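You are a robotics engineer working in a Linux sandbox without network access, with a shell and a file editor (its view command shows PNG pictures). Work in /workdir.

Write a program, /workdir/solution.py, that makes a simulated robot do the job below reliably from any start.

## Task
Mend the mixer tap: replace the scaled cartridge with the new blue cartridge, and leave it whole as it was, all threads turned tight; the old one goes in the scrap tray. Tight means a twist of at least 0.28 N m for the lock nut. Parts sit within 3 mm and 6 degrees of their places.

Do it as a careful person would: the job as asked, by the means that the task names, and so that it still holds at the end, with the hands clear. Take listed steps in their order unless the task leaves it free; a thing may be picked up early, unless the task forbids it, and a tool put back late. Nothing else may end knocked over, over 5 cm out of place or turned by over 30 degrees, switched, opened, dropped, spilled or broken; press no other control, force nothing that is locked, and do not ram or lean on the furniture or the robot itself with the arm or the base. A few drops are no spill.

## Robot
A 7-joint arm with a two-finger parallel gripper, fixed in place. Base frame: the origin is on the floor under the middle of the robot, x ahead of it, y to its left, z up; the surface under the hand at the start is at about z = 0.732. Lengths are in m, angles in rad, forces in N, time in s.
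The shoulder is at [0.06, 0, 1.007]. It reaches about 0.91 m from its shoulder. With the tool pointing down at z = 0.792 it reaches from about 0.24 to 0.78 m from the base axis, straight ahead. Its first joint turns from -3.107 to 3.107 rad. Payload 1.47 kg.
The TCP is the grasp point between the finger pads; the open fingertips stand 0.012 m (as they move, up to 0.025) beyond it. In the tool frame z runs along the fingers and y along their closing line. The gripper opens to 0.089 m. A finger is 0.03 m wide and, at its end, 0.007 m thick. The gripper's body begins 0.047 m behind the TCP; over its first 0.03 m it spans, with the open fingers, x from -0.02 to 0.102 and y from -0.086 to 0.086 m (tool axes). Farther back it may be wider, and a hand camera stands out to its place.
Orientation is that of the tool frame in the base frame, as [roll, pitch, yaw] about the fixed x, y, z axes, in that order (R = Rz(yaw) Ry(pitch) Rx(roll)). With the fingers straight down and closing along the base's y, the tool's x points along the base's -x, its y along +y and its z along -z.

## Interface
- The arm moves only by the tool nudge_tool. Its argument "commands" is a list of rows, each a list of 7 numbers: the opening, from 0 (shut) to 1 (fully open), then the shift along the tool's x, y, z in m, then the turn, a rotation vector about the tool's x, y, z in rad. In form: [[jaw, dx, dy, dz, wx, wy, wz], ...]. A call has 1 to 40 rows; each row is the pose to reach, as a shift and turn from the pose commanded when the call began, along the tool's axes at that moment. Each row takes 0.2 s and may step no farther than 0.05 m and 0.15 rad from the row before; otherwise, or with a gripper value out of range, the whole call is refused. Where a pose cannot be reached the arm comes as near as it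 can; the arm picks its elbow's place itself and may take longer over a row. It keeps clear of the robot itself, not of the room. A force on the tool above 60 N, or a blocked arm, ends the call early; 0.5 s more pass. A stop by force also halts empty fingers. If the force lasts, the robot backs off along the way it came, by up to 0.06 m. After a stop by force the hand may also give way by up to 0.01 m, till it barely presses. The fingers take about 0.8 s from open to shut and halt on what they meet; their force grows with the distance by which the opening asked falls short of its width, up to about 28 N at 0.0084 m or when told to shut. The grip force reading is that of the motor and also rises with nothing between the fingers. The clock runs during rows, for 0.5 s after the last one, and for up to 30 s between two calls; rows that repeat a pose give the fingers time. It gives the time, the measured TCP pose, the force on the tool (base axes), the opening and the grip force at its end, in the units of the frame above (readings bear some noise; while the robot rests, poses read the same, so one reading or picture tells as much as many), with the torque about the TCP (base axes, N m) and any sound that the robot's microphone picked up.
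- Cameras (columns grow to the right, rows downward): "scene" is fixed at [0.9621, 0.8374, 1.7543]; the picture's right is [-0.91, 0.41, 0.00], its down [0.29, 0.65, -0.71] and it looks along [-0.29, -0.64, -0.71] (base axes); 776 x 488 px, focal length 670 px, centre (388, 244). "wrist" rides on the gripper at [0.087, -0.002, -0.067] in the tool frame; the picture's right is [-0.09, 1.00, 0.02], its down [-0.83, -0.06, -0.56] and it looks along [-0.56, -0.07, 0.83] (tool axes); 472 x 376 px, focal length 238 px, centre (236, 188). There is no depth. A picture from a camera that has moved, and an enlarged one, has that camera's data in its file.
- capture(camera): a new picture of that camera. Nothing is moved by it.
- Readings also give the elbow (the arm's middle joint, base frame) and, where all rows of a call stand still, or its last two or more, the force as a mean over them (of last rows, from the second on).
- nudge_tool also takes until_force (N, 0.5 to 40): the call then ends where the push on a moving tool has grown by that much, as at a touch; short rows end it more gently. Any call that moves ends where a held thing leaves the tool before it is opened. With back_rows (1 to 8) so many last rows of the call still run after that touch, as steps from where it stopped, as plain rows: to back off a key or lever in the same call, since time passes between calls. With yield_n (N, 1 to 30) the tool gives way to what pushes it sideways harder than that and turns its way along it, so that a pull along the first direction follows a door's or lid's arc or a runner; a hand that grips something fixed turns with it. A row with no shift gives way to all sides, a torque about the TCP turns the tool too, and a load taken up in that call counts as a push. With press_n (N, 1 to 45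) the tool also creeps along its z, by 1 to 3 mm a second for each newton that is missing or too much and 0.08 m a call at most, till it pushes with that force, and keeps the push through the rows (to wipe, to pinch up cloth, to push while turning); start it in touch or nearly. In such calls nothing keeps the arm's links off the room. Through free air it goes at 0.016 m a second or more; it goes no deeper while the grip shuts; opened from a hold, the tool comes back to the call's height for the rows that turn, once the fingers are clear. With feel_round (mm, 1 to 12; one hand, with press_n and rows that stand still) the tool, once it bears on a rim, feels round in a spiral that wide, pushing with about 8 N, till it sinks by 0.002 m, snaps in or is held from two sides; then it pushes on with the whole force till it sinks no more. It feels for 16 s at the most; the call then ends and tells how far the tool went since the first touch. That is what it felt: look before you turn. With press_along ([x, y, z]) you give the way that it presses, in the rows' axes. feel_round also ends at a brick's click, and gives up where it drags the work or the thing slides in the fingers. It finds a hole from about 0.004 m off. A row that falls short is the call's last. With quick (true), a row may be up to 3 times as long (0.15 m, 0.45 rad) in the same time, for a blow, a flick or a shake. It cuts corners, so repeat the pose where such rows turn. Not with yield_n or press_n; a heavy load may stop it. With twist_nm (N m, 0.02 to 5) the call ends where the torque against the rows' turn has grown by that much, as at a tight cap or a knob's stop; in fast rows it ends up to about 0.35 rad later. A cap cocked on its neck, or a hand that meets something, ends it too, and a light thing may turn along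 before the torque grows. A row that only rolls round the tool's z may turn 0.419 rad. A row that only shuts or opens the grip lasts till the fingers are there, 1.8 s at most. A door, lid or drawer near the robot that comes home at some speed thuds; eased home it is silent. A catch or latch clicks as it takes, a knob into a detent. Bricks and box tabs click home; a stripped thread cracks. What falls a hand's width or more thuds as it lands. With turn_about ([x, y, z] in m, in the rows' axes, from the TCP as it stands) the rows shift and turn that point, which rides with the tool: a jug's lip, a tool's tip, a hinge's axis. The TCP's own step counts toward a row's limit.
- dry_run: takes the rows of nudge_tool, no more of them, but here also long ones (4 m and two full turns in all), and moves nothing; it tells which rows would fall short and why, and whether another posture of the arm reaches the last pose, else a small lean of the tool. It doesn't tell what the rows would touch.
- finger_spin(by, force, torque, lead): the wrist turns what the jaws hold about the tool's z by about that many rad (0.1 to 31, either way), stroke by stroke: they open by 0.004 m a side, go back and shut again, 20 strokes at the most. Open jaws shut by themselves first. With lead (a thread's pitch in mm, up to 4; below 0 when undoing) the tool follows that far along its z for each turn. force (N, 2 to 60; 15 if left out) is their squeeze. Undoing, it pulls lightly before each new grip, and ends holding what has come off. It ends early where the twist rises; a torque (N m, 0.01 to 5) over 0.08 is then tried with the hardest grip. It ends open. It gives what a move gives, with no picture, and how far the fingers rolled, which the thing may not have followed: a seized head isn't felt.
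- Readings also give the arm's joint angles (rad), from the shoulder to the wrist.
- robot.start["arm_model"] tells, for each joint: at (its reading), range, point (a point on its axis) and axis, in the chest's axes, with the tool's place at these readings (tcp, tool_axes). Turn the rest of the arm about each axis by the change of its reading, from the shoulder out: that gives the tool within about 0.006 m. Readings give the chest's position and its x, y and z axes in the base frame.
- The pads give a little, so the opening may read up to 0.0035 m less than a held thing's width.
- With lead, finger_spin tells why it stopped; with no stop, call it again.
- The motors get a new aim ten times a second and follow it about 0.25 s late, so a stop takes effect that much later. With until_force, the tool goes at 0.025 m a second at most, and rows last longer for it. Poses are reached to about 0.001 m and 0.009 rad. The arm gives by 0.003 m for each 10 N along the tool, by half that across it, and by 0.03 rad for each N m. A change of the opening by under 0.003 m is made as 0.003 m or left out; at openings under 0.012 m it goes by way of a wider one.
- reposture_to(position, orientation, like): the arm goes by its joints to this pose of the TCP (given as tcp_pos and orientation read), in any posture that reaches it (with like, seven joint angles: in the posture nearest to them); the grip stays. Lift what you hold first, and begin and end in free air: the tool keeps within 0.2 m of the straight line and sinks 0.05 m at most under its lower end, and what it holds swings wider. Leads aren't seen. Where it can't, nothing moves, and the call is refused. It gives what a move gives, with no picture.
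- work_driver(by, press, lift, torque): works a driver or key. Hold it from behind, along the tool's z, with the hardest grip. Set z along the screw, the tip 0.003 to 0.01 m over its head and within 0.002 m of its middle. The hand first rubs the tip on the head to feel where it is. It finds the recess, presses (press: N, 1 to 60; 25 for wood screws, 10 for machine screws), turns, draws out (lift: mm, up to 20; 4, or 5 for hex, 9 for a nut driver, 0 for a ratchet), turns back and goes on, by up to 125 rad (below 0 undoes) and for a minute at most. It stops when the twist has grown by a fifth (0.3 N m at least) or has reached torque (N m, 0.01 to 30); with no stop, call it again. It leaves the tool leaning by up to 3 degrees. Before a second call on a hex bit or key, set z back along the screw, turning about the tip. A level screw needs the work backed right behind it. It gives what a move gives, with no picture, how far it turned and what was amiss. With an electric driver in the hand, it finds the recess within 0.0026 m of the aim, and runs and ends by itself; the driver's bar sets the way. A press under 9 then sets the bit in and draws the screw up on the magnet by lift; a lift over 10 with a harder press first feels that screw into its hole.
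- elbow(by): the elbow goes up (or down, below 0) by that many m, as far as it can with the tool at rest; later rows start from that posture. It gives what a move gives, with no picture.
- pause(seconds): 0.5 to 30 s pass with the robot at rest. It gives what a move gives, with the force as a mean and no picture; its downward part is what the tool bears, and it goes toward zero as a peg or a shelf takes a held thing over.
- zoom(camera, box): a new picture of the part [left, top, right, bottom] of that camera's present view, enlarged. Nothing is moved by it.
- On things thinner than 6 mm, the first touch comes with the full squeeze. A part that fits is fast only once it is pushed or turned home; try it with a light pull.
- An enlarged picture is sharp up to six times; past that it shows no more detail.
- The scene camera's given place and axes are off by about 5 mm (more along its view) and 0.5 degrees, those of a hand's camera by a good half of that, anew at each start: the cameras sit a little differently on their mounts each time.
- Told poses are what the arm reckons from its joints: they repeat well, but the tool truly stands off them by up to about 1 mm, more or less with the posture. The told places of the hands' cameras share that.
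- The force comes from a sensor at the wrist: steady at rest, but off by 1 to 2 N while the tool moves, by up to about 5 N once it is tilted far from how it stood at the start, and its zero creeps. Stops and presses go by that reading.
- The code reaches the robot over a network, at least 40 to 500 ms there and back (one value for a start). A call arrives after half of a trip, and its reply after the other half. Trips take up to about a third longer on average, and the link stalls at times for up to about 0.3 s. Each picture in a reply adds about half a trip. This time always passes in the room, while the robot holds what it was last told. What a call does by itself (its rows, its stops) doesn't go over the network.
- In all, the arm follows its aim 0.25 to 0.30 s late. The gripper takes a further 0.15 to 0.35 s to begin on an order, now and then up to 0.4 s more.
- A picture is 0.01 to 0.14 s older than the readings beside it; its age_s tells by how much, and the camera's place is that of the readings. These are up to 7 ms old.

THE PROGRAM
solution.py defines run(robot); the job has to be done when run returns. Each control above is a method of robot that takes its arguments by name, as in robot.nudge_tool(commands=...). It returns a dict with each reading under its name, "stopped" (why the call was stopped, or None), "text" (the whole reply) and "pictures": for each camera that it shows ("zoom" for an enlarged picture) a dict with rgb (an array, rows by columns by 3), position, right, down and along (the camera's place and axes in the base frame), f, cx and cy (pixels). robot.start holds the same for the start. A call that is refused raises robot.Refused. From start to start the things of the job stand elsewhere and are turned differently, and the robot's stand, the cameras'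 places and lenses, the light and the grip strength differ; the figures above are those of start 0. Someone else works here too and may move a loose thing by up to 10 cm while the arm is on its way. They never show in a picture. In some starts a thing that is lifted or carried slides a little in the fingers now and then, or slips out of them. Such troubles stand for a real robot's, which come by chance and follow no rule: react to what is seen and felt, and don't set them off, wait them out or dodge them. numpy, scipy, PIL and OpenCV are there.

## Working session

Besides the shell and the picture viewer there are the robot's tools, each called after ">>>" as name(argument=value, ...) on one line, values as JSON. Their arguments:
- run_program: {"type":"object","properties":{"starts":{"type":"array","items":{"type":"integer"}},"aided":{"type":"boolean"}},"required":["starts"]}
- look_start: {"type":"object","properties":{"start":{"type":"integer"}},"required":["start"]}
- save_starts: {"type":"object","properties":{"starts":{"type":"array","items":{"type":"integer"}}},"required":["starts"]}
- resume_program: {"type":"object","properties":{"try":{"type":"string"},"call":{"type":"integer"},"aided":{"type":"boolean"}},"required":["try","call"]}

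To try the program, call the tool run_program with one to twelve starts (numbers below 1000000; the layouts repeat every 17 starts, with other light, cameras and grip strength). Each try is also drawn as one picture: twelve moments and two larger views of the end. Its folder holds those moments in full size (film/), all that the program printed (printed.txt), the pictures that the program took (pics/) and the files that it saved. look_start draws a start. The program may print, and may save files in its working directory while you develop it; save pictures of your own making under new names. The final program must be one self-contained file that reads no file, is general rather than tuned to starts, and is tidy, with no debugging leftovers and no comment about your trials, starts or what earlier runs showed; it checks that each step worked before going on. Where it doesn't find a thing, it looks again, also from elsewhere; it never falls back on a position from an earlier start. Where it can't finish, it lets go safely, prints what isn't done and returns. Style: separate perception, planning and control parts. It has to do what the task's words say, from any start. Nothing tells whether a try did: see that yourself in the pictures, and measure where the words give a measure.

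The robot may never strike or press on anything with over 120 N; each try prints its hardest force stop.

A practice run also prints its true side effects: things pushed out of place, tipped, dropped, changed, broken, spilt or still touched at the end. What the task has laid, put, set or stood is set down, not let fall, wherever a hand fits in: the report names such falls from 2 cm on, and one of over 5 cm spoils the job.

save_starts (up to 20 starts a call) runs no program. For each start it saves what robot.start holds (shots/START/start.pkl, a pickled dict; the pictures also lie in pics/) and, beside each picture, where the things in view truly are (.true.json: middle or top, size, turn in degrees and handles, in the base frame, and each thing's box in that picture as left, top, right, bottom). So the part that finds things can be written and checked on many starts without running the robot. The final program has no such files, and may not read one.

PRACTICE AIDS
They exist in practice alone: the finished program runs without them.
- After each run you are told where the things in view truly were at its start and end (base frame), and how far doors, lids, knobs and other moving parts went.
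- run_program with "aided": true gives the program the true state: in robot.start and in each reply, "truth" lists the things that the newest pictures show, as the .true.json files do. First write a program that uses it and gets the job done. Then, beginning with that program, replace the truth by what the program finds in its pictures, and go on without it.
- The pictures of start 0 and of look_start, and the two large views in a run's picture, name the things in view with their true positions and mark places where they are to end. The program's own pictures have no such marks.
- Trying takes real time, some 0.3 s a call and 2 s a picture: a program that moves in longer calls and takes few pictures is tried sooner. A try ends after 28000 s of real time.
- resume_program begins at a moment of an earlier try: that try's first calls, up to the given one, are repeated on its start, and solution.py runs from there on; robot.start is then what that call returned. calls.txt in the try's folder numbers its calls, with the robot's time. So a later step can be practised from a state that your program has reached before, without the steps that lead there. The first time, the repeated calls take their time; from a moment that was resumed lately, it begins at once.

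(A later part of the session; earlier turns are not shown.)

```bash
cd /workdir && ls && cat build.sh && wc -l src/*.py && cat src/a_base.py src/a_parts.py
```

```text
__pycache__
build.sh
dev.py
lg.py
lib.py
mont.py
o1.txt
o2.txt
pics
runs
shots
solution.py
src
src_old
start0
t1.py
t10.py
t11.py
t12.py
t13.py
t14.py
t15.py
t16.py
t17.py
t18.py
t2.py
t3.py
t4.py
t5.py
t6.py
t7.py
t8.py
t9.py
x1.py
xlib.py
#!/bin/bash
cd /workdir/src; cat $(cat order.txt) "$@" > ../solution.py; python3 -m pyflakes ../solution.py 2>/dev/null | head; python3 -m py_compile ../solution.py
   87 src/a_base.py
  112 src/a_parts.py
  138 src/b_dots.py
  129 src/b_find.py
  159 src/b_fit.py
  114 src/b_map.py
  150 src/c_plan.py
  246 src/d_arm.py
   53 src/d_hand.py
  415 src/e_job.py
  173 src/e_scout.py
   69 src/x_aided.py
   51 src/x_collect.py
   69 src/x_dev.py
    8 src/x_t.py
    4 src/z_run.py
 1977 total
"""Replace the cartridge of a mixer tap and put the tap together again.

Parts of the program: geometry, perception, planning, control, and the job.
"""
import math
from contextlib import suppress
from dataclasses import dataclass

import cv2
import numpy as np
from scipy import ndimage, optimize
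from scipy.spatial.transform import Rotation

# ----------------------------------------------------------------------------
# Geometry
# ----------------------------------------------------------------------------

LEVEL, UP = np.eye(3)[:2], np.eye(3)[2]
SHOULDER = np.array([0.06, 0.0, 1.007])
FULL_OPENING = 0.089
ROUGH_TABLE_Z = 0.732


class Failure(Exception):
    """The job cannot be finished."""


class Mishap(Exception):
    """A step went wrong in a way that another attempt may put right."""


def unit(v):
    return v / np.linalg.norm(v, axis=-1, keepdims=True)


def wrap(angle, period=2 * math.pi):
    return (angle + period / 2) % period - period / 2


def heading(angle):
    return np.array([math.cos(angle), math.sin(angle), 0.0])


def turn(rotvec):
    return Rotation.from_rotvec(rotvec).as_matrix()


def turn_between(first, second):
    """Rotation vector (base axes) that takes one orientation to the other."""
    return Rotation.from_matrix(second @ first.T).as_rotvec()


def at_height(point, z):
    return np.array([point[0], point[1], z])


def apart(first, second):
    """The level distance between two points."""
    return math.hypot(first[0] - second[0], first[1] - second[1])


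def azimuth(point):
    return math.atan2(point[1] - SHOULDER[1], point[0] - SHOULDER[0])


def radius(point):
    return apart(point, SHOULDER)


def polar(r, angle, z):
    return at_height(SHOULDER + r * heading(angle), z)


def facing(point, yaw):
    """The same yaw, counted from the outward heading at a point as the wrist turns."""
    return azimuth(point) + wrap(yaw - azimuth(point))


def tool_axes(yaw, lean=0.0):
    """Tool pointing down with its x towards yaw; lean tips the fingers that way."""
    c, s = math.cos(yaw), math.sin(yaw)
    return np.array([[c, s, 0], [s, -c, 0], [0, 0, -1.0]]) @ turn([0, lean, 0])


def finger_length(opening):
    """How far the fingertips stand beyond the TCP."""
    return math.sqrt(0.055 ** 2 - ((opening - 0.017) / 2) ** 2) - 0.0297


@dataclass
class Pose:
    """A place and axes. For a part: the middle of its underside, z up, x along a handle."""
    position: np.ndarray
    axes: np.ndarray

    @staticmethod
    def upright(position, yaw=0.0):
        return Pose(np.array(position, float), turn(yaw * UP))

    @property
    def yaw(self):
        return math.atan2(self.axes[1, 0], self.axes[0, 0])

    @property
    def tilt(self):
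        return math.acos(np.clip(self.axes[2, 2], -1, 1))

    def apply(self, points):
        return self.position + np.asarray(points) @ self.axes.T

    def __mul__(self, other):
        return Pose(self.apply(other.position), self.axes @ other.axes)

    def inverse(self):
        return Pose(-self.axes.T @ self.position, self.axes.T)

    def shifted(self, shift):
        return Pose(self.position + shift, self.axes)


# ----------------------------------------------------------------------------
# The tap's make. Sizes are nominal; the scale of the tap at hand is measured.
# ----------------------------------------------------------------------------

DOT_RADIUS, DOT_GAP = 0.0018, 0.02512
HUB_TOP, RIM, SPOUT_TOP, PLATE_TOP = 0.168, 0.120, 0.089, 0.022
HANDLE_LENGTH = 0.094
PITCH = 0.0015
BOARD_THICKNESS = 0.010
TRAY_RADIUS, TRAY_HEIGHT, TRAY_FLOOR, TRAY_AREA = 0.068, 0.021, 0.004, 0.004

# Half sections, anticlockwise: radius (mm), height (mm), shows as an edge, has lobes.
BODY_PROFILE = [(25.8, 110, 0, 0), (25.8, 120, 1, 0), (20.2, 120, 1, 0), (20.2, 110, 0, 0)]
LEVER_PROFILE = [(0, 0, 0, 0), (23, 0.4, 1, 0), (23, 21, 1, 0), (20.4, 23.9, 1, 0), (0, 23.9, 0, 0)]
DOME_PROFILE = [(26, 0, 1, 0), (26, 16, 1, 0), (24, 20, 0, 0), (20, 22, 0, 0), (9.3, 22, 1, 0),
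                (9.1, 16.5, 1, 0), (22, 16, 0, 0), (24, 0, 1, 0)]
NUT_PROFILE = [(17.5, 0, 0, 0), (18.3, 1.6, 1, 0), (20, 6.1, 0, 0), (20.2, 19, 1, 1),
               (19.2, 20, 0, 1), (12.8, 20, 1, 1), (12.9, 1.6, 1, 0), (14.4, 0, 0, 0)]
CARTRIDGE_PROFILE = [(0, 0, 0, 0), (17, 0, 0, 0), (18.3, 2.2, 1, 0), (18.3, 8.1, 1, 0),
                     (18.3, 39.1, 1, 0), (12.7, 40.2, 1, 0), (12.65, 58.4, 1, 0),
                     (11.5, 59.5, 1, 0), (7.2, 59.4, 1, 0), (7.3, 68.7, 1, 0), (5.1, 69, 0, 0),
                     (5.1, 84.3, 0, 0), (4.2, 85.4, 1, 0), (0, 85.4, 0, 0)]


@dataclass(eq=False)
class Part:
    name: str
    profile: list
    radius: float           # of its widest round
    height: float
    grip_width: float
    grip_height: float      # of the fingertips over its foot
    seat: float             # height of its foot over the board when it is in place
    entry: float            # the same, just before it meets the tap
    pose: Pose = None       # None while it is in the hand
    seated: bool = True     # it is in its place in the tap
    astray: bool = False    # it has to be looked for
    turned: float = 0.0     # its yaw on the tap

    def middle(self, pose):
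        return pose.apply(self.height / 2 * UP)


class Bench:
    """What is known of the things on the table."""

    def __init__(self, tap, scale, ground):
        self.tap, self.scale, self.ground, self.tray = tap, scale, ground, None
        table = [("lever", LEVER_PROFILE, 0.023, 0.024, 0.046, 0.004, 0.144, 0.166),
                 ("dome", DOME_PROFILE, 0.026, 0.022, 0.052, 0.003, 0.120, 0.145),
                 ("nut", NUT_PROFILE, 0.0208, 0.020, 0.041, 0.009, 0.114, 0.141),
                 ("old cartridge", CARTRIDGE_PROFILE, 0.0183, 0.0855, 0.025, 0.043, 0.075, 0.125),
                 ("new cartridge", CARTRIDGE_PROFILE, 0.0183, 0.0855, 0.025, 0.043, 0.075, 0.125)]
        self.parts = [Part(name, profile, *(scale * size for size in sizes))
                      for name, profile, *sizes in table]
        self.lever, self.dome, self.nut, self.old, self.new = self.parts
        self.new.seated, self.new.astray = False, True
        self.place_tap(tap)

    def place_tap(self, pose):
        self.tap = pose
        for part in self.stack():
            part.pose = self.seat(part)

    def seat(self, part):
        return self.tap * Pose.upright(part.seat * UP, part.turned)

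    def stack(self):
        return [part for part in self.parts if part.seated]

    def level(self, height):
        """The point on the tap's axis at a nominal height over the board."""
        return self.tap.position + height * self.scale * UP

    def on_tap(self, pose):
        return apart(pose.position, self.tap.position) < 0.012

    def others(self, part):
        return [p for p in self.parts if p is not part and p.pose is not None]
```

```bash
cd /workdir && cat src/e_job.py
```

```text
# ----------------------------------------------------------------------------
# Control: handling the parts
# ----------------------------------------------------------------------------

STROKE = math.radians(300)      # of the wrist, on the lock nut
LIGHT_PULL = 6.5                # N; well under what lifts the tap
TIGHT_TWIST, LEAST_TWIST = 0.48, 0.36
ATTEMPTS = 8


class Fitter:
    """Takes parts off the tap or the table, and puts them where they belong."""

    def __init__(self, scout):
        self.scout, self.arm, self.hand, self.bench = scout, scout.arm, scout.hand, scout.bench
        self.planner = Planner(self.bench)
        self.shunned = []

    def transfer(self, part, deliver):
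        """Take a part from wherever it is and deliver it, starting over after a mishap."""
        self.shunned = []
        for attempts_left in reversed(range(ATTEMPTS)):
            try:
                if self.hand.held is None:
                    self.take(part)
                return deliver()
            except Mishap:
                if not attempts_left:
                    raise
                self.back_out()

    def back_out(self):
        """Get the hand into free air, leaving behind a part that is caught in the tap."""
        arm, hand = self.arm, self.hand
        try:
            if hand.held is not None and not arm.empty:
                pose = hand.held_pose
                if self.bench.on_tap(pose) and self.height_over(hand.held.entry) < -0.008:
                    arm.relax()
                    hand.release()
            arm.move(arm.position + 0.01 * UP, step=0.006)
            arm.rise(hand.clear_height(), step=0.012)
        except Mishap:
            pass
        if hand.held is not None and arm.empty:
            hand.release()

    def height_over(self, level):
        """How far the held part's foot is over a height that counts from the board."""
        return self.hand.held_pose.position[2] - self.bench.tap.position[2] - level

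    def tap_yaw(self):
        return facing(self.bench.tap.position, self.bench.tap.yaw)

    # Taking a part

    def take(self, part):
        arm, hand, bench = self.arm, self.hand, self.bench
        if part.seated:
            self.reach_into_tap(part)
        else:
            self.reach_for(part)
        on_tap = bench.on_tap(part.pose)
        hand.grip(part)
        if on_tap:
            arm.relax()
            if part is bench.nut:
                self.unscrew_nut()
            self.draw_off()
        else:
            arm.slide(0.008, LIGHT_PULL)
        if arm.force[2] < -5:
            arm.relax()
            hand.release()
            raise Mishap(f"the {part.name} did not come free")
        arm.rise(hand.clear_height(), step=0.02)
        self.scout.check_hold()

    def reach_into_tap(self, part):
        """Put the open fingers round a part that sits in its place."""
        self.scout.track_tap()
        yaw = azimuth(part.pose.position) - STROKE / 2 if part is self.bench.nut else self.tap_yaw()
        goal = self.planner.grip_point(part, part.pose, tool_axes(yaw))
        self.hand.travel(goal, yaw)
        self.arm.set_opening(part.grip_width + FINGER_GAP)
        self.arm.close_in(goal)

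    def reach_for(self, part):
        """Put the open fingers round a loose part, making sure of it on the way down."""
        arm = self.arm
        if part.astray:
            self.scout.find(part)
        yaw, lean = self.planner.approach(part, part.pose, self.shunned)
        axes = tool_axes(yaw, lean)

        def goal():
            if not self.scout.check_place(part):
                raise Mishap(f"the {part.name} is not where it was")
            return self.planner.grip_point(part, part.pose, axes)

        self.shunned.append(yaw)
        self.hand.travel(self.planner.grip_point(part, part.pose, axes), yaw, lean)
        arm.set_opening(part.grip_width + FINGER_GAP)
        arm.close_in(goal() + (part.height - part.grip_height + 0.012) * UP, axes)
        arm.tare()
        arm.feel(goal() - arm.position, force=4, step=0.004)
        if np.linalg.norm(goal() - arm.position) > 0.0045:
            raise Mishap(f"the fingers did not get round the {part.name}")
        self.shunned.pop()

    def draw_off(self):
        """Pull the held part off the tap; wiggle it where a plain pull would lift the tap."""
        arm, hand, part = self.arm, self.hand, self.hand.held
        if part in (self.bench.lever, self.bench.dome):
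            arm.slide(0.003, 30)
        stuck, side = 0, 1
        while stuck < 7:
            self.scout.check_hold()
            height = self.height_over(part.entry)
            if height > 0 or arm.slide(-height, LIGHT_PULL, step=0.0025):
                arm.relax()
                return
            if hand.in_hand.position[2] > part.grip_height + 0.034:
                self.regrip_lower()
                continue
            if stuck % 3 == 2 or part is self.bench.lever:
                arm.rock(arm.aim - 0.05 * UP, 0.025)
            else:
                side = 1 if arm.yaw < self.tap_yaw() - 0.2 else -1
                arm.screw(arm.aim, 0.45 * side, 0.0, 0.1)
            self.scout.check_hold()
            stuck = stuck + 1 if self.height_over(part.entry) < height + 0.0008 else 0
        raise Mishap(f"the {part.name} did not come off")

    def regrip_lower(self):
        arm, part = self.arm, self.hand.held
        arm.relax()
        self.hand.release()
        arm.close_in(self.planner.grip_point(part, part.pose, arm.aim_axes))
        self.hand.grip(part)
        arm.relax()

    def unscrew_nut(self):
        arm, axis = self.arm, self.bench.tap.position
        for _ in range(9):
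            if arm.slide(0.004, 3.5):
                return
            arm.relax()
            if arm.yaw > azimuth(axis):
                self.regrip_nut(azimuth(axis) - STROKE / 2)
            arm.screw(axis, 0.4, PITCH, 0.05)
            arm.screw(axis, azimuth(axis) + STROKE / 2 - arm.yaw, PITCH, 0.3)
            arm.relax()
        raise Mishap("the lock nut did not come off")

    def regrip_nut(self, yaw):
        """Let go of the nut in its thread, turn the wrist back and grip it again."""
        arm, bench = self.arm, self.bench
        goal = self.planner.grip_point(bench.nut, bench.seat(bench.nut), tool_axes(yaw)) + 0.0015 * UP
        self.hand.release()
        arm.move(goal + 0.006 * UP, tool_axes(arm.yaw))
        arm.screw(goal, yaw - arm.yaw, 0.0, 0.39)
        arm.close_in(goal, tool_axes(yaw))
        foot = np.clip(bench.nut.pose.position[2], bench.seat(bench.nut).position[2], bench.level(RIM)[2])
        bench.nut.pose = Pose.upright(at_height(goal, foot))
        self.hand.grip(bench.nut)
        arm.relax()

    # Setting a part down

    def bring(self, foot, yaw):
        """Bring the held part down to hang upright at foot, allowing for slides on the way."""
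        arm, hand = self.arm, self.hand
        tool = holding_pose(hand.in_hand, foot, yaw())
        hand.travel(tool.position, yaw(), math.asin(tool.axes[2, 0]))
        seen = self.scout.check_hold()
        for _ in range(4):
            tool, before = holding_pose(hand.in_hand, foot, yaw()), hand.in_hand
            arm.move(within_reach(at_height(tool.position, arm.aim[2]), tool.axes), tool.axes)
            arm.close_in(tool.position)
            seen = self.scout.check_hold() or seen
            if (np.linalg.norm(hand.in_hand.position - before.position) < 0.001
                    and np.linalg.norm(hand.in_hand.axes[:, 2] - before.axes[:, 2]) < 0.02):
                break
        arm.tare()
        return seen

    def set_down(self, spot, yaw):
        arm, part = self.arm, self.hand.held
        self.bring(spot + 0.01 * UP, lambda: yaw)
        if not arm.feel(-0.028 * UP):
            raise Mishap(f"the {part.name} found no ground")
        self.hand.release()
        arm.move(arm.aim + (part.height - part.grip_height + 0.02) * UP, step=0.015)
        if not self.scout.check_place(part):
            self.scout.find(part)

    def park(self):
        self.set_down(*self.planner.parking_spot(self.hand.held, self.hand.in_hand))

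    def scrap(self):
        bench = self.bench
        self.hold_well(0.2)
        self.scout.find_tray()
        yaw, _ = self.planner.approach(bench.old, Pose.upright(bench.tray))
        self.set_down(bench.tray, yaw)
        if not self.scrapped():
            raise Mishap("the old cartridge is not in the tray")

    def scrapped(self):
        """Look whether the old cartridge is in the tray."""
        old = self.bench.old
        self.scout.find_tray()
        if not self.scout.check_place(old):
            self.scout.find(old)
        return apart(old.middle(old.pose), self.bench.tray) < 0.028

    # Putting a part into the tap

    def hold_well(self, most_askew):
        """Where the part sits askew or far out in the fingers, set it down and take it anew."""
        in_hand, part = self.hand.in_hand, self.hand.held
        gripped = in_hand.apply(part.grip_height * UP)
        if (math.pi - in_hand.tilt > most_askew or abs(gripped[0]) > 0.009
                or gripped[2] > finger_length(part.grip_width) + 0.007):
            self.park()
            self.take(part)

    def enter(self, yaw, deep_enough, most_askew):
        """Lower the held part into the tap till it bears; where it catches, try round about."""
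        arm, bench, part = self.arm, self.bench, self.hand.held
        self.hold_well(most_askew)
        self.scout.track_tap(None if part is bench.nut else yaw(), arm.lean)
        if not self.bring(bench.tap.position + part.entry * UP, yaw):
            self.park()
            raise Mishap(f"the {part.name} could not be made out in the hand")
        if math.pi - self.hand.in_hand.tilt > most_askew + 0.02:
            raise Mishap(f"the {part.name} sits askew in the hand")
        start = arm.aim
        for k in range(7):
            if k:
                arm.move(at_height(arm.aim, start[2]), step=0.006)
                arm.move(start + 0.0013 * heading(k * math.tau / 6))
            for _ in range(3):
                arm.feel((deep_enough - part.seat - 0.005 - self.height_over(part.seat)) * UP)
                if self.height_over(deep_enough) < 0:
                    return
                if not arm.slide(-0.002, 6, step=0.002):
                    break
        arm.move(at_height(arm.aim, start[2]), step=0.006)
        raise Mishap(f"the {part.name} did not go into its place")

    def feel_top(self, part, opening, above=0.006):
        """How much higher than in its place a part's top is felt."""
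        top = self.bench.seat(part).apply(part.height * UP)
        return self.arm.touch(top + above * UP, opening, above + 0.006) - top[2]

    def press_home(self, part, opening, force):
        """Press on a part's top with the fingertips; gives how high it then stands."""
        arm = self.arm
        above = part.pose.position[2] - self.bench.seat(part).position[2] + 0.008
        high = self.feel_top(part, opening, above)
        arm.move(arm.aim - TOUCH_RETREAT * UP)
        arm.slide(-high - 0.004, force, step=0.003)
        arm.move(at_height(self.bench.tap.position, arm.position[2] + 0.008), step=0.008)
        return self.feel_top(part, opening, max(high, 0) + 0.004)

    def leave_in_tap(self):
        """Let go of the part, and come upright over the tap."""
        self.arm.relax()
        self.scout.check_hold()
        self.hand.release()
        self.hand.travel(self.bench.tap.position, self.arm.yaw)

    def settle(self, part):
        part.seated, part.pose = True, self.bench.seat(part)

    def insert_cartridge(self):
        arm, bench, part = self.arm, self.bench, self.bench.new
        rim = RIM * bench.scale

        def yaw():
            return azimuth(bench.tap.position) if self.hand.in_hand.axes[0, 2] > 0.1 else self.tap_yaw()

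        chosen = yaw()
        self.enter(lambda: chosen, rim - 0.002, 0.75)
        tips = arm.position[2] - finger_length(arm.opening) - 0.015 * abs(math.sin(arm.lean))
        arm.slide(bench.level(RIM)[2] + 0.004 - tips, 42)
        self.leave_in_tap()
        for force, limit in ((22, 0.0006), (42, 0.001), (42, 0.002)):
            if self.press_home(part, 0.0, force) < limit:
                return self.settle(part)
        part.astray = not part.seated
        raise Mishap("the new cartridge did not go home")

    def screw_on_nut(self):
        arm, bench, nut = self.arm, self.bench, self.bench.nut
        self.enter(lambda: azimuth(bench.tap.position) + STROKE / 2, RIM * bench.scale + 0.003, 0.07)
        axis = bench.tap.position
        arm.move(arm.aim - 0.002 * UP)
        for stroke in range(7):
            if stroke:
                self.regrip_nut(azimuth(axis) + STROKE / 2)
            if arm.screw(axis, -STROKE, PITCH, 0.25 if stroke < 2 else 0.08, twist_nm=0.25):
                break
        tight = self.tighten_nut()
        self.hand.release()
        arm.move(bench.level(0.145) + 0.025 * UP, tool_axes(arm.yaw))
        if not tight or self.feel_top(nut, 0.031 * bench.scale, 0.009) > 0.002:
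            raise Mishap("the lock nut did not tighten")
        self.settle(nut)

    def tighten_nut(self):
        """Turn the nut on in small steps; says whether it bore the twist that makes it tight."""
        arm, axis, borne = self.arm, self.bench.tap.position, 0.0
        for attempt in range(3):
            if attempt or arm.yaw < azimuth(axis) - STROKE / 2 + 0.4:
                self.regrip_nut(azimuth(axis) + 0.17 * attempt)
            arm.relax()
            for _ in range(14):
                arm.screw(axis, -0.035, 0.0, 0.036)
                borne = max(borne, arm.torque[2])
                if borne > TIGHT_TWIST:
                    return True
        return borne > LEAST_TWIST

    def push_on(self):
        """Push the dome or the lever on, turned as it was, till it snaps home."""
        arm, bench, part = self.arm, self.bench, self.hand.held

        def yaw():
            wanted = bench.seat(part).yaw + self.hand.in_hand.yaw
            return self.tap_yaw() if part is bench.dome else facing(bench.tap.position, wanted)

        snaps = arm.snaps
        self.enter(yaw, part.seat + 0.004, 0.14)
        if arm.snaps == snaps:
            arm.slide(-self.height_over(part.seat) - 0.002, 21, step=0.003)
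        self.leave_in_tap()
        openings = (0.017, 0.021, 0.017) if part is bench.dome else (0.0, 0.0)
        high = self.feel_top(part, openings[1]) if arm.snaps > snaps else math.inf
        for opening in openings:
            if arm.snaps == snaps:
                high = self.press_home(part, opening, 42)
        if high > (0.0025 if arm.snaps > snaps else 0.0005):
            raise Mishap(f"the {part.name} did not snap home")
        self.settle(part)
        if part is bench.lever:
            pose = self.scout.finder.with_handle(self.scout.track_tap(), bench.seat(part))
            if pose is not None and abs(wrap(pose.yaw - bench.seat(part).yaw)) > 0.07:
                raise Mishap("the lever sits turned")


# ----------------------------------------------------------------------------
# The job
# ----------------------------------------------------------------------------


class Job:
    def __init__(self, robot):
        self.arm = Arm(robot)
        self.scout = Scout(self.arm, Eyes(robot, self.arm))
        self.fitter = None
        self.troubles = (Failure, Mishap, robot.Refused)

    def get_ready(self):
        try:
            self.scout.explore()
        except Mishap:
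            self.scout.explore()
        self.fitter = Fitter(self.scout)

    def steps(self):
        bench, fitter = self.scout.bench, self.fitter
        return [("take off the lever", bench.lever, fitter.park),
                ("take off the dome", bench.dome, fitter.park),
                ("unscrew the lock nut", bench.nut, fitter.park),
                ("put the old cartridge in the tray", bench.old, fitter.scrap),
                ("insert the new cartridge", bench.new, fitter.insert_cartridge),
                ("screw the lock nut tight", bench.nut, fitter.screw_on_nut),
                ("push on the dome", bench.dome, fitter.push_on),
                ("push on the lever", bench.lever, fitter.push_on)]

    def withdraw(self):
        """Set down whatever is still held, and lift the open hand clear."""
        with suppress(*self.troubles):
            if self.arm.gripping:
                self.fitter.back_out()
            if self.arm.gripping:
                self.fitter.park()
        with suppress(*self.troubles):
            if self.arm.gripping:
                self.arm.feel(-0.3 * UP, step=0.005)
        with suppress(*self.troubles):
            if self.arm.gripping:
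                self.scout.hand.release()
            self.arm.rise(SURVEY_Z)

    def run(self):
        left = [("mend the tap",)]
        try:
            self.get_ready()
            left = self.steps()
            while left:
                self.fitter.transfer(*left[0][1:])
                left.pop(0)
            left = self.steps()[3:4]
            if not self.fitter.scrapped():
                self.fitter.transfer(*left[0][1:])
            print("The tap is mended.")
        except self.troubles as trouble:
            print(f"Stopped: {trouble}. Not done: {'; '.join(step[0] for step in left)}.")
        self.withdraw()
```

```bash
cd /workdir && cat src/e_scout.py src/d_hand.py src/d_arm.py
```

```text
# ----------------------------------------------------------------------------
# Control: moving the camera to find things
# ----------------------------------------------------------------------------

SURVEY_Z = 1.07


def lookouts(point):
    """Places to look at, with the wrist's turn: a point from two sides, then all round it."""
    around = [(point + 0.17 * heading(azimuth(point) + k * math.tau / 6), 0.0) for k in range(6)]
    return [(point, 0.0), (point, 2.2)] + around


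class Scout:
    """Looks for things and keeps the bench's record of them up to date."""

    def __init__(self, arm, eyes):
        self.arm, self.eyes = arm, eyes
        self.bench = self.hand = self.finder = None

    def look_down_on(self, point, offset, reach):
        """An enlarged picture from high over a point."""
        place = point + 0.04 * heading(azimuth(point) + offset)
        self.arm.rise(SURVEY_Z)
        self.arm.sweep(polar(np.clip(radius(place), 0.42, 0.62), azimuth(place), SURVEY_Z),
                       azimuth(place) + offset, 0.25)
        return self.eyes.look_at(point, reach)

    def find_board(self):
        board = find_board(self.eyes.scene) or find_board(self.eyes.overlook())
        for angle in (0.4, 0.9, -0.1, -0.6, 1.4):
            if board is not None:
                return board
            board = find_board(self.look_down_on(polar(0.6, angle, ROUGH_TABLE_Z), 0.0, 1.0))
        raise Failure("the work board was not found")

    def survey(self, board):
        """Wide pictures of the board and the table on both sides of it."""
        views = []
        self.arm.rise(SURVEY_Z)
        for offset in (-0.5, 0.5, 0.0):
            angle = azimuth(board.position) + offset
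            reach = min(radius(board.position) - 0.06 - 0.1 * abs(offset), 0.62)
            self.arm.sweep(polar(reach, angle, SURVEY_Z), angle, 0.45)
            views.append(self.eyes.look())
        self.arm.raise_elbow()
        return views

    def first_sighting(self, board):
        """A picture that shows the dots on the lever, their pixels, and the hub's rough height."""
        hub = board.position - 0.035 * heading(azimuth(board.position)) + HUB_TOP * UP
        for near, offset in lookouts(hub):
            view = self.look_down_on(near, offset, 0.1)
            dots = find_dots(view, near, 0.13)
            if dots is not None:
                return view, dots, hub[2]
        raise Failure("the tap's lever was not found")

    def measure_tap(self, board):
        """The tap's pose and scale, by the lever's dots seen from all sides and a touch."""
        arm, eyes = self.arm, self.eyes
        view, dots, hub_z = self.first_sighting(board)
        red, blue = view.on_level(dots, hub_z)
        fit = np.r_[(red + blue) / 2, math.atan2(*(red - blue)[1::-1]) + math.pi / 2,
                    DOT_GAP, np.zeros(6)]
        sightings = [(view, dots)]
        places = ((-1.5, 0.085, 0), (-1.5, 0.035, 0), (0, 0.035, 0), (2.7, 0.035, 0),
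                  (1.5, 0.07, 0.06), (1.5, 0.035, 0), (0.7, 0.05, 0.03), (-0.7, 0.05, 0.03),
                  (-2.3, 0.05, 0.03))
        for offset, above, back in places:
            yaw = azimuth(fit) + offset
            arm.sweep(fit[:3] + (above if len(sightings) > 1 else 0.085) * UP - back * heading(yaw), yaw)
            view = eyes.look_at(fit[:3], 0.035)
            dots = find_dots(view, fit[:3], 0.04)
            if dots is not None:
                sightings.append((view, dots))
                fit = calibrate(sightings, fit)
                eyes.mount_error = fit[5:]
            if len(sightings) == 7:
                break
        if len(sightings) < 4:
            raise Mishap("the dots on the lever did not show from enough sides")
        hub_z = arm.touch(fit[:3] + 0.008 * UP, 0.0, 0.02)
        fit = calibrate(sightings, fit, hub_z)
        eyes.mount_error, scale = fit[5:], fit[4] / DOT_GAP
        return Pose.upright(at_height(fit, hub_z - HUB_TOP * scale), fit[3]), scale

    def explore(self):
        """Find and measure the tap, the tray and the new cartridge."""
        board = self.find_board()
        views = self.survey(board)
        tap, scale = self.measure_tap(board)
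        board.position[2] = tap.position[2]
        views = [view.correct(self.eyes.mount_error) for view in views]
        self.bench = bench = Bench(tap, scale, TableMap(views, board))
        self.hand, self.finder = Hand(self.arm, bench), Finder(bench)
        self.track_tap()
        bench.lever.turned = wrap(tap.yaw - bench.tap.yaw)

        def roughly(mask, height, least_area):
            places = [place for view in views[::-1] + [self.eyes.scene] for place in
                      coloured_things(view, mask(view.rgb), tap.position[2] + height, least_area)
                      if 0.08 < apart(place, tap.position) < 0.5]
            return at_height((places + [board.position])[0], tap.position[2])

        bench.tray = roughly(red_mask, 0.015, TRAY_AREA)
        bench.new.pose = Pose.upright(roughly(blue_mask, 0.035, 0.0005))
        self.find_tray()
        self.find(bench.new)

    def track_tap(self, yaw=None, lean=0.0):
        """Measure where the tap stands now, with the camera right over it."""
        bench, hand = self.bench, self.hand
        for attempt in range(3):
            way = facing(bench.tap.position, bench.tap.yaw - 0.7 * attempt) if yaw is None else yaw
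            aside = 0.05 * (hand.held is bench.lever) + 0.015 * attempt
            hand.travel(bench.tap.position - 0.052 * heading(way) + aside * heading(way - math.pi / 2),
                        way, lean)
            view = self.eyes.look_at(bench.level(0.135), 0.048)
            pose = self.finder.tap(view, 0.012)
            if pose is not None:
                bench.place_tap(pose)
                return view
            pose = self.finder.tap(self.look_down_on(bench.level(RIM), attempt, 0.13), 0.12)
            bench.place_tap(pose or bench.tap)
        raise Mishap("the tap was not found again")

    def see_tray(self, view):
        """Update the tray's place from a picture; says whether it shows there."""
        bench = self.bench
        places = coloured_things(view, red_mask(view.rgb), bench.tray[2] + 0.011, TRAY_AREA)
        if places:
            bench.tray = at_height(places[0], bench.ground.support(places[0]) + TRAY_FLOOR)
        return bool(places)

    def find_tray(self):
        for near, offset in lookouts(self.bench.tray):
            if not self.see_tray(self.look_down_on(near, offset, 0.19)):
                continue
            if (apart(self.bench.tray, near) < 0.04
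                    or self.see_tray(self.look_down_on(self.bench.tray, 0.0, 0.19))):
                return
        raise Failure("the scrap tray was not found")

    def find(self, part):
        """Search for a part that fell or was moved, and measure it from two sides."""
        self.arm.set_opening(FULL_OPENING)
        for near, offset in lookouts(part.pose.position):
            view = self.look_down_on(near + 0.03 * UP, offset, 0.14)
            for guess in self.finder.candidates(view, part, near, 0.125)[:3]:
                views = [self.look_down_on(part.middle(guess), side, 0.055) for side in (-1.2, 1.2)]
                pose = self.finder.any_way_up(views, part, guess)
                if pose is not None:
                    part.pose, part.astray = pose, False
                    return
        raise Failure(f"the {part.name} was not found")

    def check_place(self, part):
        """Measure a lying part afresh; says whether it is still about where it was."""
        view = self.eyes.look_at(part.middle(part.pose), 0.03 + part.height / 2.5)
        pose = self.finder.resting(view, part)
        part.pose, part.astray = pose or part.pose, pose is None
        return pose is not None

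    def check_hold(self):
        """Measure how the held part sits in the fingers; says whether it could be seen."""
        hand, part = self.hand, self.hand.held
        view = self.eyes.look_at(part.middle(hand.held_pose), 0.03 + part.height / 3)
        in_hand = self.finder.in_hand(view, part, hand.in_hand)
        hand.in_hand = in_hand or hand.in_hand
        return in_hand is not None


class Hand:
    """The gripper with what it holds, and its ways over the bench."""

    def __init__(self, arm, bench):
        self.arm, self.bench = arm, bench
        self.held, self.in_hand = None, None

    @property
    def held_pose(self):
        return self.arm.pose * self.in_hand

    def clear_height(self):
        """A height of the TCP at which the hand and its load pass over the tap and its parts."""
        tops = [part.pose.apply(part.height * UP)[2] for part in self.bench.others(None)]
        hang = 0.026 if self.held is None else max(0.026, self.in_hand.position[2])
        return max(self.bench.level(RIM)[2], *tops) + hang + 0.022

    def travel(self, point, yaw, lean=0.0):
        """Up, round the shoulder on the outer of the two radii, and over a point."""
        arm, z = self.arm, self.clear_height()
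        arm.rise(z)
        if radius(point) < radius(arm.aim) - 0.07:
            arm.sweep(polar(radius(arm.aim), azimuth(point), z), yaw, lean)
        elif radius(point) > radius(arm.aim) + 0.07:
            arm.sweep(polar(radius(point), azimuth(arm.aim), z), arm.yaw, arm.lean)
        arm.sweep(at_height(point, z), yaw, lean)

    def grip(self, part):
        arm = self.arm
        arm.tare()
        arm.set_opening(0)
        if not part.grip_width - 0.006 < arm.opening < 2 * part.radius + 0.003:
            arm.set_opening(2 * part.radius + FINGER_GAP)
            part.astray = not part.seated
            raise Mishap(f"the {part.name} was not gripped")
        in_hand = arm.pose.inverse() * part.pose
        off_middle = in_hand.apply((part.grip_height + 0.008) * UP)[1]
        self.held, self.in_hand = part, in_hand.shifted([0, -off_middle, 0])
        part.pose, part.seated, arm.gripping = None, False, True

    def release(self):
        """Open the fingers and note where the part stays; a lost one has to be looked for."""
        arm, part, pose = self.arm, self.held, self.held_pose
        self.held, arm.gripping = None, False
        if arm.empty:
            part.pose = Pose(at_height(pose.position, self.bench.tap.position[2]), pose.axes)
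            part.astray = True
        else:
            part.pose = pose
            part.seated = np.linalg.norm(pose.position - self.bench.seat(part).position) < 0.003
        arm.set_opening(2 * part.radius + FINGER_GAP)


# ----------------------------------------------------------------------------
# Control: the arm, the gripper and the cameras
# ----------------------------------------------------------------------------

TOUCH_RETREAT = 0.012


class Arm:
    """Absolute moves on top of nudge_tool, whose rows count from the last aim."""

    def __init__(self, robot):
        self.robot = robot
        self.reply = robot.start
        self.jaw, self.gripping, self.snaps = 1.0, False, 0
        self.aim, self.aim_axes = self.position, self.axes
        self.doubt = np.ones(2)
        self.force_zero, self.torque_zero = np.zeros(3), np.zeros(3)

    @property
    def position(self):
        return np.array(self.reply["tcp_pos"], float)

    @property
    def axes(self):
        return Rotation.from_euler("xyz", self.reply["orientation"]).as_matrix()

    @property
    def pose(self):
        return Pose(self.position, self.axes)

    @property
    def lean(self):
        return math.asin(np.clip(self.aim_axes[2, 0], -1, 1))

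    @property
    def yaw(self):
        """The aimed yaw, counted on through full turns as the wrist joint is."""
        by_joint = azimuth(self.aim) - self.reply["joint angles"][6]
        y = self.aim_axes[:, 1]
        return by_joint + wrap(math.atan2(y[0], -y[1]) - by_joint)

    @property
    def opening(self):
        return float(self.reply["grip_width"])

    @property
    def empty(self):
        return self.opening < 0.005

    @property
    def force(self):
        return np.array(self.reply["contact_force"], float) - self.force_zero

    @property
    def torque(self):
        return np.array(self.reply["wrist_torque"], float) - self.torque_zero

    def tare(self):
        self.force_zero = np.array(self.reply["contact_force"], float)
        self.torque_zero = np.array(self.reply["wrist_torque"], float)

    def run(self, poses, **stops):
        """One call through these poses; says whether it was stopped early."""
        rows = [[self.jaw, *(self.aim_axes.T @ (p - self.aim)),
                 *Rotation.from_matrix(self.aim_axes.T @ axes).as_rotvec()] for p, axes in poses]
        self.reply = self.robot.nudge_tool(commands=np.array(rows).tolist(), **stops)
        cut_short = bool(self.reply["stopped"]) or "out of reach" in self.reply["text"]
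        self.snaps += "snap" in self.reply["text"]
        if self.gripping and "left the tool" in self.reply["text"]:
            self.reply = self.robot.pause(seconds=1.0)
        if "on the row's line" in self.reply["text"]:
            way = poses[-1][0] - self.aim
            self.aim = self.aim + way * ((self.position - self.aim) @ way) / (way @ way + 1e-12)
            self.doubt[0] += 0.3
        elif cut_short:
            self.aim, self.aim_axes, self.doubt = self.position, self.axes, np.ones(2) * 4
        else:
            self.doubt += [20 * np.linalg.norm(poses[-1][0] - self.aim) ** 2 + 0.02, 0.02]
            self.aim, self.aim_axes = poses[-1]
            if np.linalg.norm(self.force) < 2.0 and np.linalg.norm(self.torque) < 0.2:
                self.blend_in_reading()
        if self.gripping and self.empty:
            raise Mishap("a part slipped out of the fingers")
        return cut_short

    def blend_in_reading(self):
        """Unloaded, the reading scatters round the aim: use it to correct the aim."""
        gain = self.doubt / (self.doubt + 1)
        self.aim = self.aim + gain[0] * (self.position - self.aim)
        self.aim_axes = turn(gain[1] * turn_between(self.aim_axes, self.axes)) @ self.aim_axes
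        self.doubt *= 1 - gain

    def follow(self, waypoints, step=0.035, turn_step=0.13, **stops):
        """Go through (position, axes) waypoints; says whether it was stopped early."""
        poses, here, axes = [], self.aim, self.aim_axes
        for goal, goal_axes in waypoints:
            swing = turn_between(axes, goal_axes)
            count = max(1, math.ceil(max(np.linalg.norm(goal - here) / step,
                                         np.linalg.norm(swing) / turn_step)))
            poses += [(here + (goal - here) * k / count, turn(swing * k / count) @ axes)
                      for k in range(1, count + 1)]
            here, axes = goal, goal_axes
        while poses:
            count = 1
            while (count < min(len(poses), 40)
                   and np.linalg.norm(turn_between(self.aim_axes, poses[count][1])) < 2.9):
                count += 1
            if self.run(poses[:count], **stops):
                return True
            poses = poses[count:]
        return False

    def go(self, waypoints, **pace):
        """Go through waypoints in free air."""
        if self.follow(waypoints, **pace) and np.linalg.norm(waypoints[-1][0] - self.aim) > 0.004:
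            raise Mishap("the arm was stopped on its way")

    def move(self, position, axes=None, **pace):
        self.go([(position, self.aim_axes if axes is None else axes)], **pace)

    def sweep(self, position, yaw, lean=0.0):
        """Move round the shoulder, turning the wrist the way that its joint allows."""
        start = np.array([radius(self.aim), azimuth(self.aim), self.aim[2], self.yaw, self.lean])
        end = np.array([radius(position), start[1] + wrap(azimuth(position) - start[1]),
                        position[2], yaw, lean])
        count = 1 + int(max(abs(end[1] - start[1]) / 0.15, abs(end[3] - start[3]) / 0.5))
        stages = np.linspace(start, end, count + 1)[1:]
        self.go([(within_reach(polar(*s[:3]), tool_axes(*s[3:])), tool_axes(*s[3:])) for s in stages])

    def rise(self, z, **pace):
        if self.aim[2] < z - 0.002:
            self.move(within_reach(at_height(self.aim, z), self.aim_axes), **pace)

    def set_opening(self, opening):
        self.jaw = float(np.clip(opening / FULL_OPENING, 0, 1))
        self.run([(self.aim, self.aim_axes)] * 2)

    def close_in(self, position, axes=None):
        """Come down on a pose, taking out the error that shows shortly before it."""
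        self.move(position + 0.006 * UP, axes, step=0.02)
        self.move(at_height(self.aim + position - self.position, position[2]))

    def feel(self, way, force=3.0, step=0.002):
        """Go this way at most; says whether something was met."""
        return self.follow([(self.aim + way, self.aim_axes)], step=step, until_force=force)

    def touch(self, start, opening, depth):
        """The height at which the fingertips, coming down from start, meet something."""
        self.set_opening(opening)
        self.close_in(start + finger_length(opening) * UP)
        self.tare()
        if not self.feel(-depth * UP):
            raise Mishap("nothing was felt where a part should be")
        height = self.position[2] - finger_length(opening)
        self.move(self.aim + TOUCH_RETREAT * UP)
        return height

    def slide(self, distance, force_limit, step=0.004):
        """Pull up or push down, giving way to the sides; true once that far or snapped home."""
        way, start, load = math.copysign(1, distance), self.position[2], self.force[2]
        outward, snaps = heading(azimuth(self.aim)), self.snaps
        for _ in range(25 + int(abs(distance) / step)):
            left = abs(distance) - way * (self.position[2] - start)
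            if left < 0.0003 or self.snaps > snaps:
                return True
            if -way * self.force[2] > force_limit:
                break
            # A growing upright load bends the arm outwards or inwards.
            side = 0.0003 * self.force - 0.00015 * np.clip(self.force[2] - load, -5, 5) * outward
            load = self.force[2]
            goal = self.aim + at_height(side, way * min(step, left + 0.002))
            if self.follow([(goal, self.aim_axes)], step=0.002):
                break
        return self.snaps > snaps

    def relax(self):
        """Move the aim so that the hand neither pushes nor pulls on what it grips."""
        if abs(self.force[2]) > 3:
            self.move(self.position, step=0.006)
        for _ in range(3):
            if np.linalg.norm(self.force) < 1.8:
                break
            self.move(self.aim + self.force * [0.0003, 0.0003, 0.0006], step=0.004)

    def screw(self, pivot, angle, pitch, turn_step, **stops):
        """Turn about an upright axis, rising with a right-hand thread."""
        stages = np.linspace(0, angle, 1 + math.ceil(abs(angle) / turn_step))[1:]
        return self.follow([(pivot + turn(a * UP) @ (self.aim - pivot) + a * pitch / math.tau * UP,
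                             turn(a * UP) @ self.aim_axes) for a in stages], turn_step=0.4, **stops)

    def rock(self, pivot, angle):
        """Waggle the tool about its x through a pivot."""
        swings = [turn(side * angle * self.aim_axes[:, 0]) for side in (1, 1, -1, -1) * 9 + (0,)]
        self.run([(pivot + swing @ (self.aim - pivot), swing @ self.aim_axes) for swing in swings])

    def raise_elbow(self):
        try:
            self.reply = self.robot.elbow(by=0.3)
        except self.robot.Refused:
            pass


class Eyes:
    """Takes pictures, and knows how the hand camera sits on the tool."""

    def __init__(self, robot, arm):
        self.robot, self.arm = robot, arm
        self.wrist = View(robot.start["pictures"]["wrist"])
        self.scene = View(robot.start["pictures"]["scene"])
        self.mount_position = arm.axes.T @ (self.wrist.position - arm.position)
        self.mount_axes = arm.axes.T @ self.wrist.axes
        self.mount_error = np.zeros(6)

    def hand_view(self, picture):
        told = View(picture)
        axes = told.axes @ self.mount_axes.T
        tool = (told.position - axes @ self.mount_position, axes)
        return View(picture, tool).correct(self.mount_error)

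    def look(self):
        return self.hand_view(self.robot.capture(camera="wrist")["pictures"]["wrist"])

    def look_at(self, point, reach):
        """An enlarged hand picture of all that lies within reach of a point."""
        self.wrist.position = self.arm.position + self.arm.axes @ self.mount_position
        self.wrist.axes = self.arm.axes @ self.mount_axes
        box = zoom_box(self.wrist, point, reach)
        return self.hand_view(self.robot.zoom(camera="wrist", box=box)["pictures"]["zoom"])

    def overlook(self):
        return View(self.robot.capture(camera="scene")["pictures"]["scene"])

    def overlook_at(self, point, reach):
        box = zoom_box(self.scene, point, reach)
        return View(self.robot.zoom(camera="scene", box=box)["pictures"]["zoom"])


def zoom_box(view, point, reach):
    """A box of the picture's own proportions round a point, kept inside the picture."""
    size = np.array(view.rgb.shape[1::-1], float)
    share = np.clip(2 * view.f * reach / max(view.depth(point), 0.03) / size[1], 1 / 6, 1)
    corner = np.clip(view.project(point) - share * size / 2, 0, (1 - share) * size)
    return [int(round(v)) for v in (*corner, *(corner + share * size))]
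```

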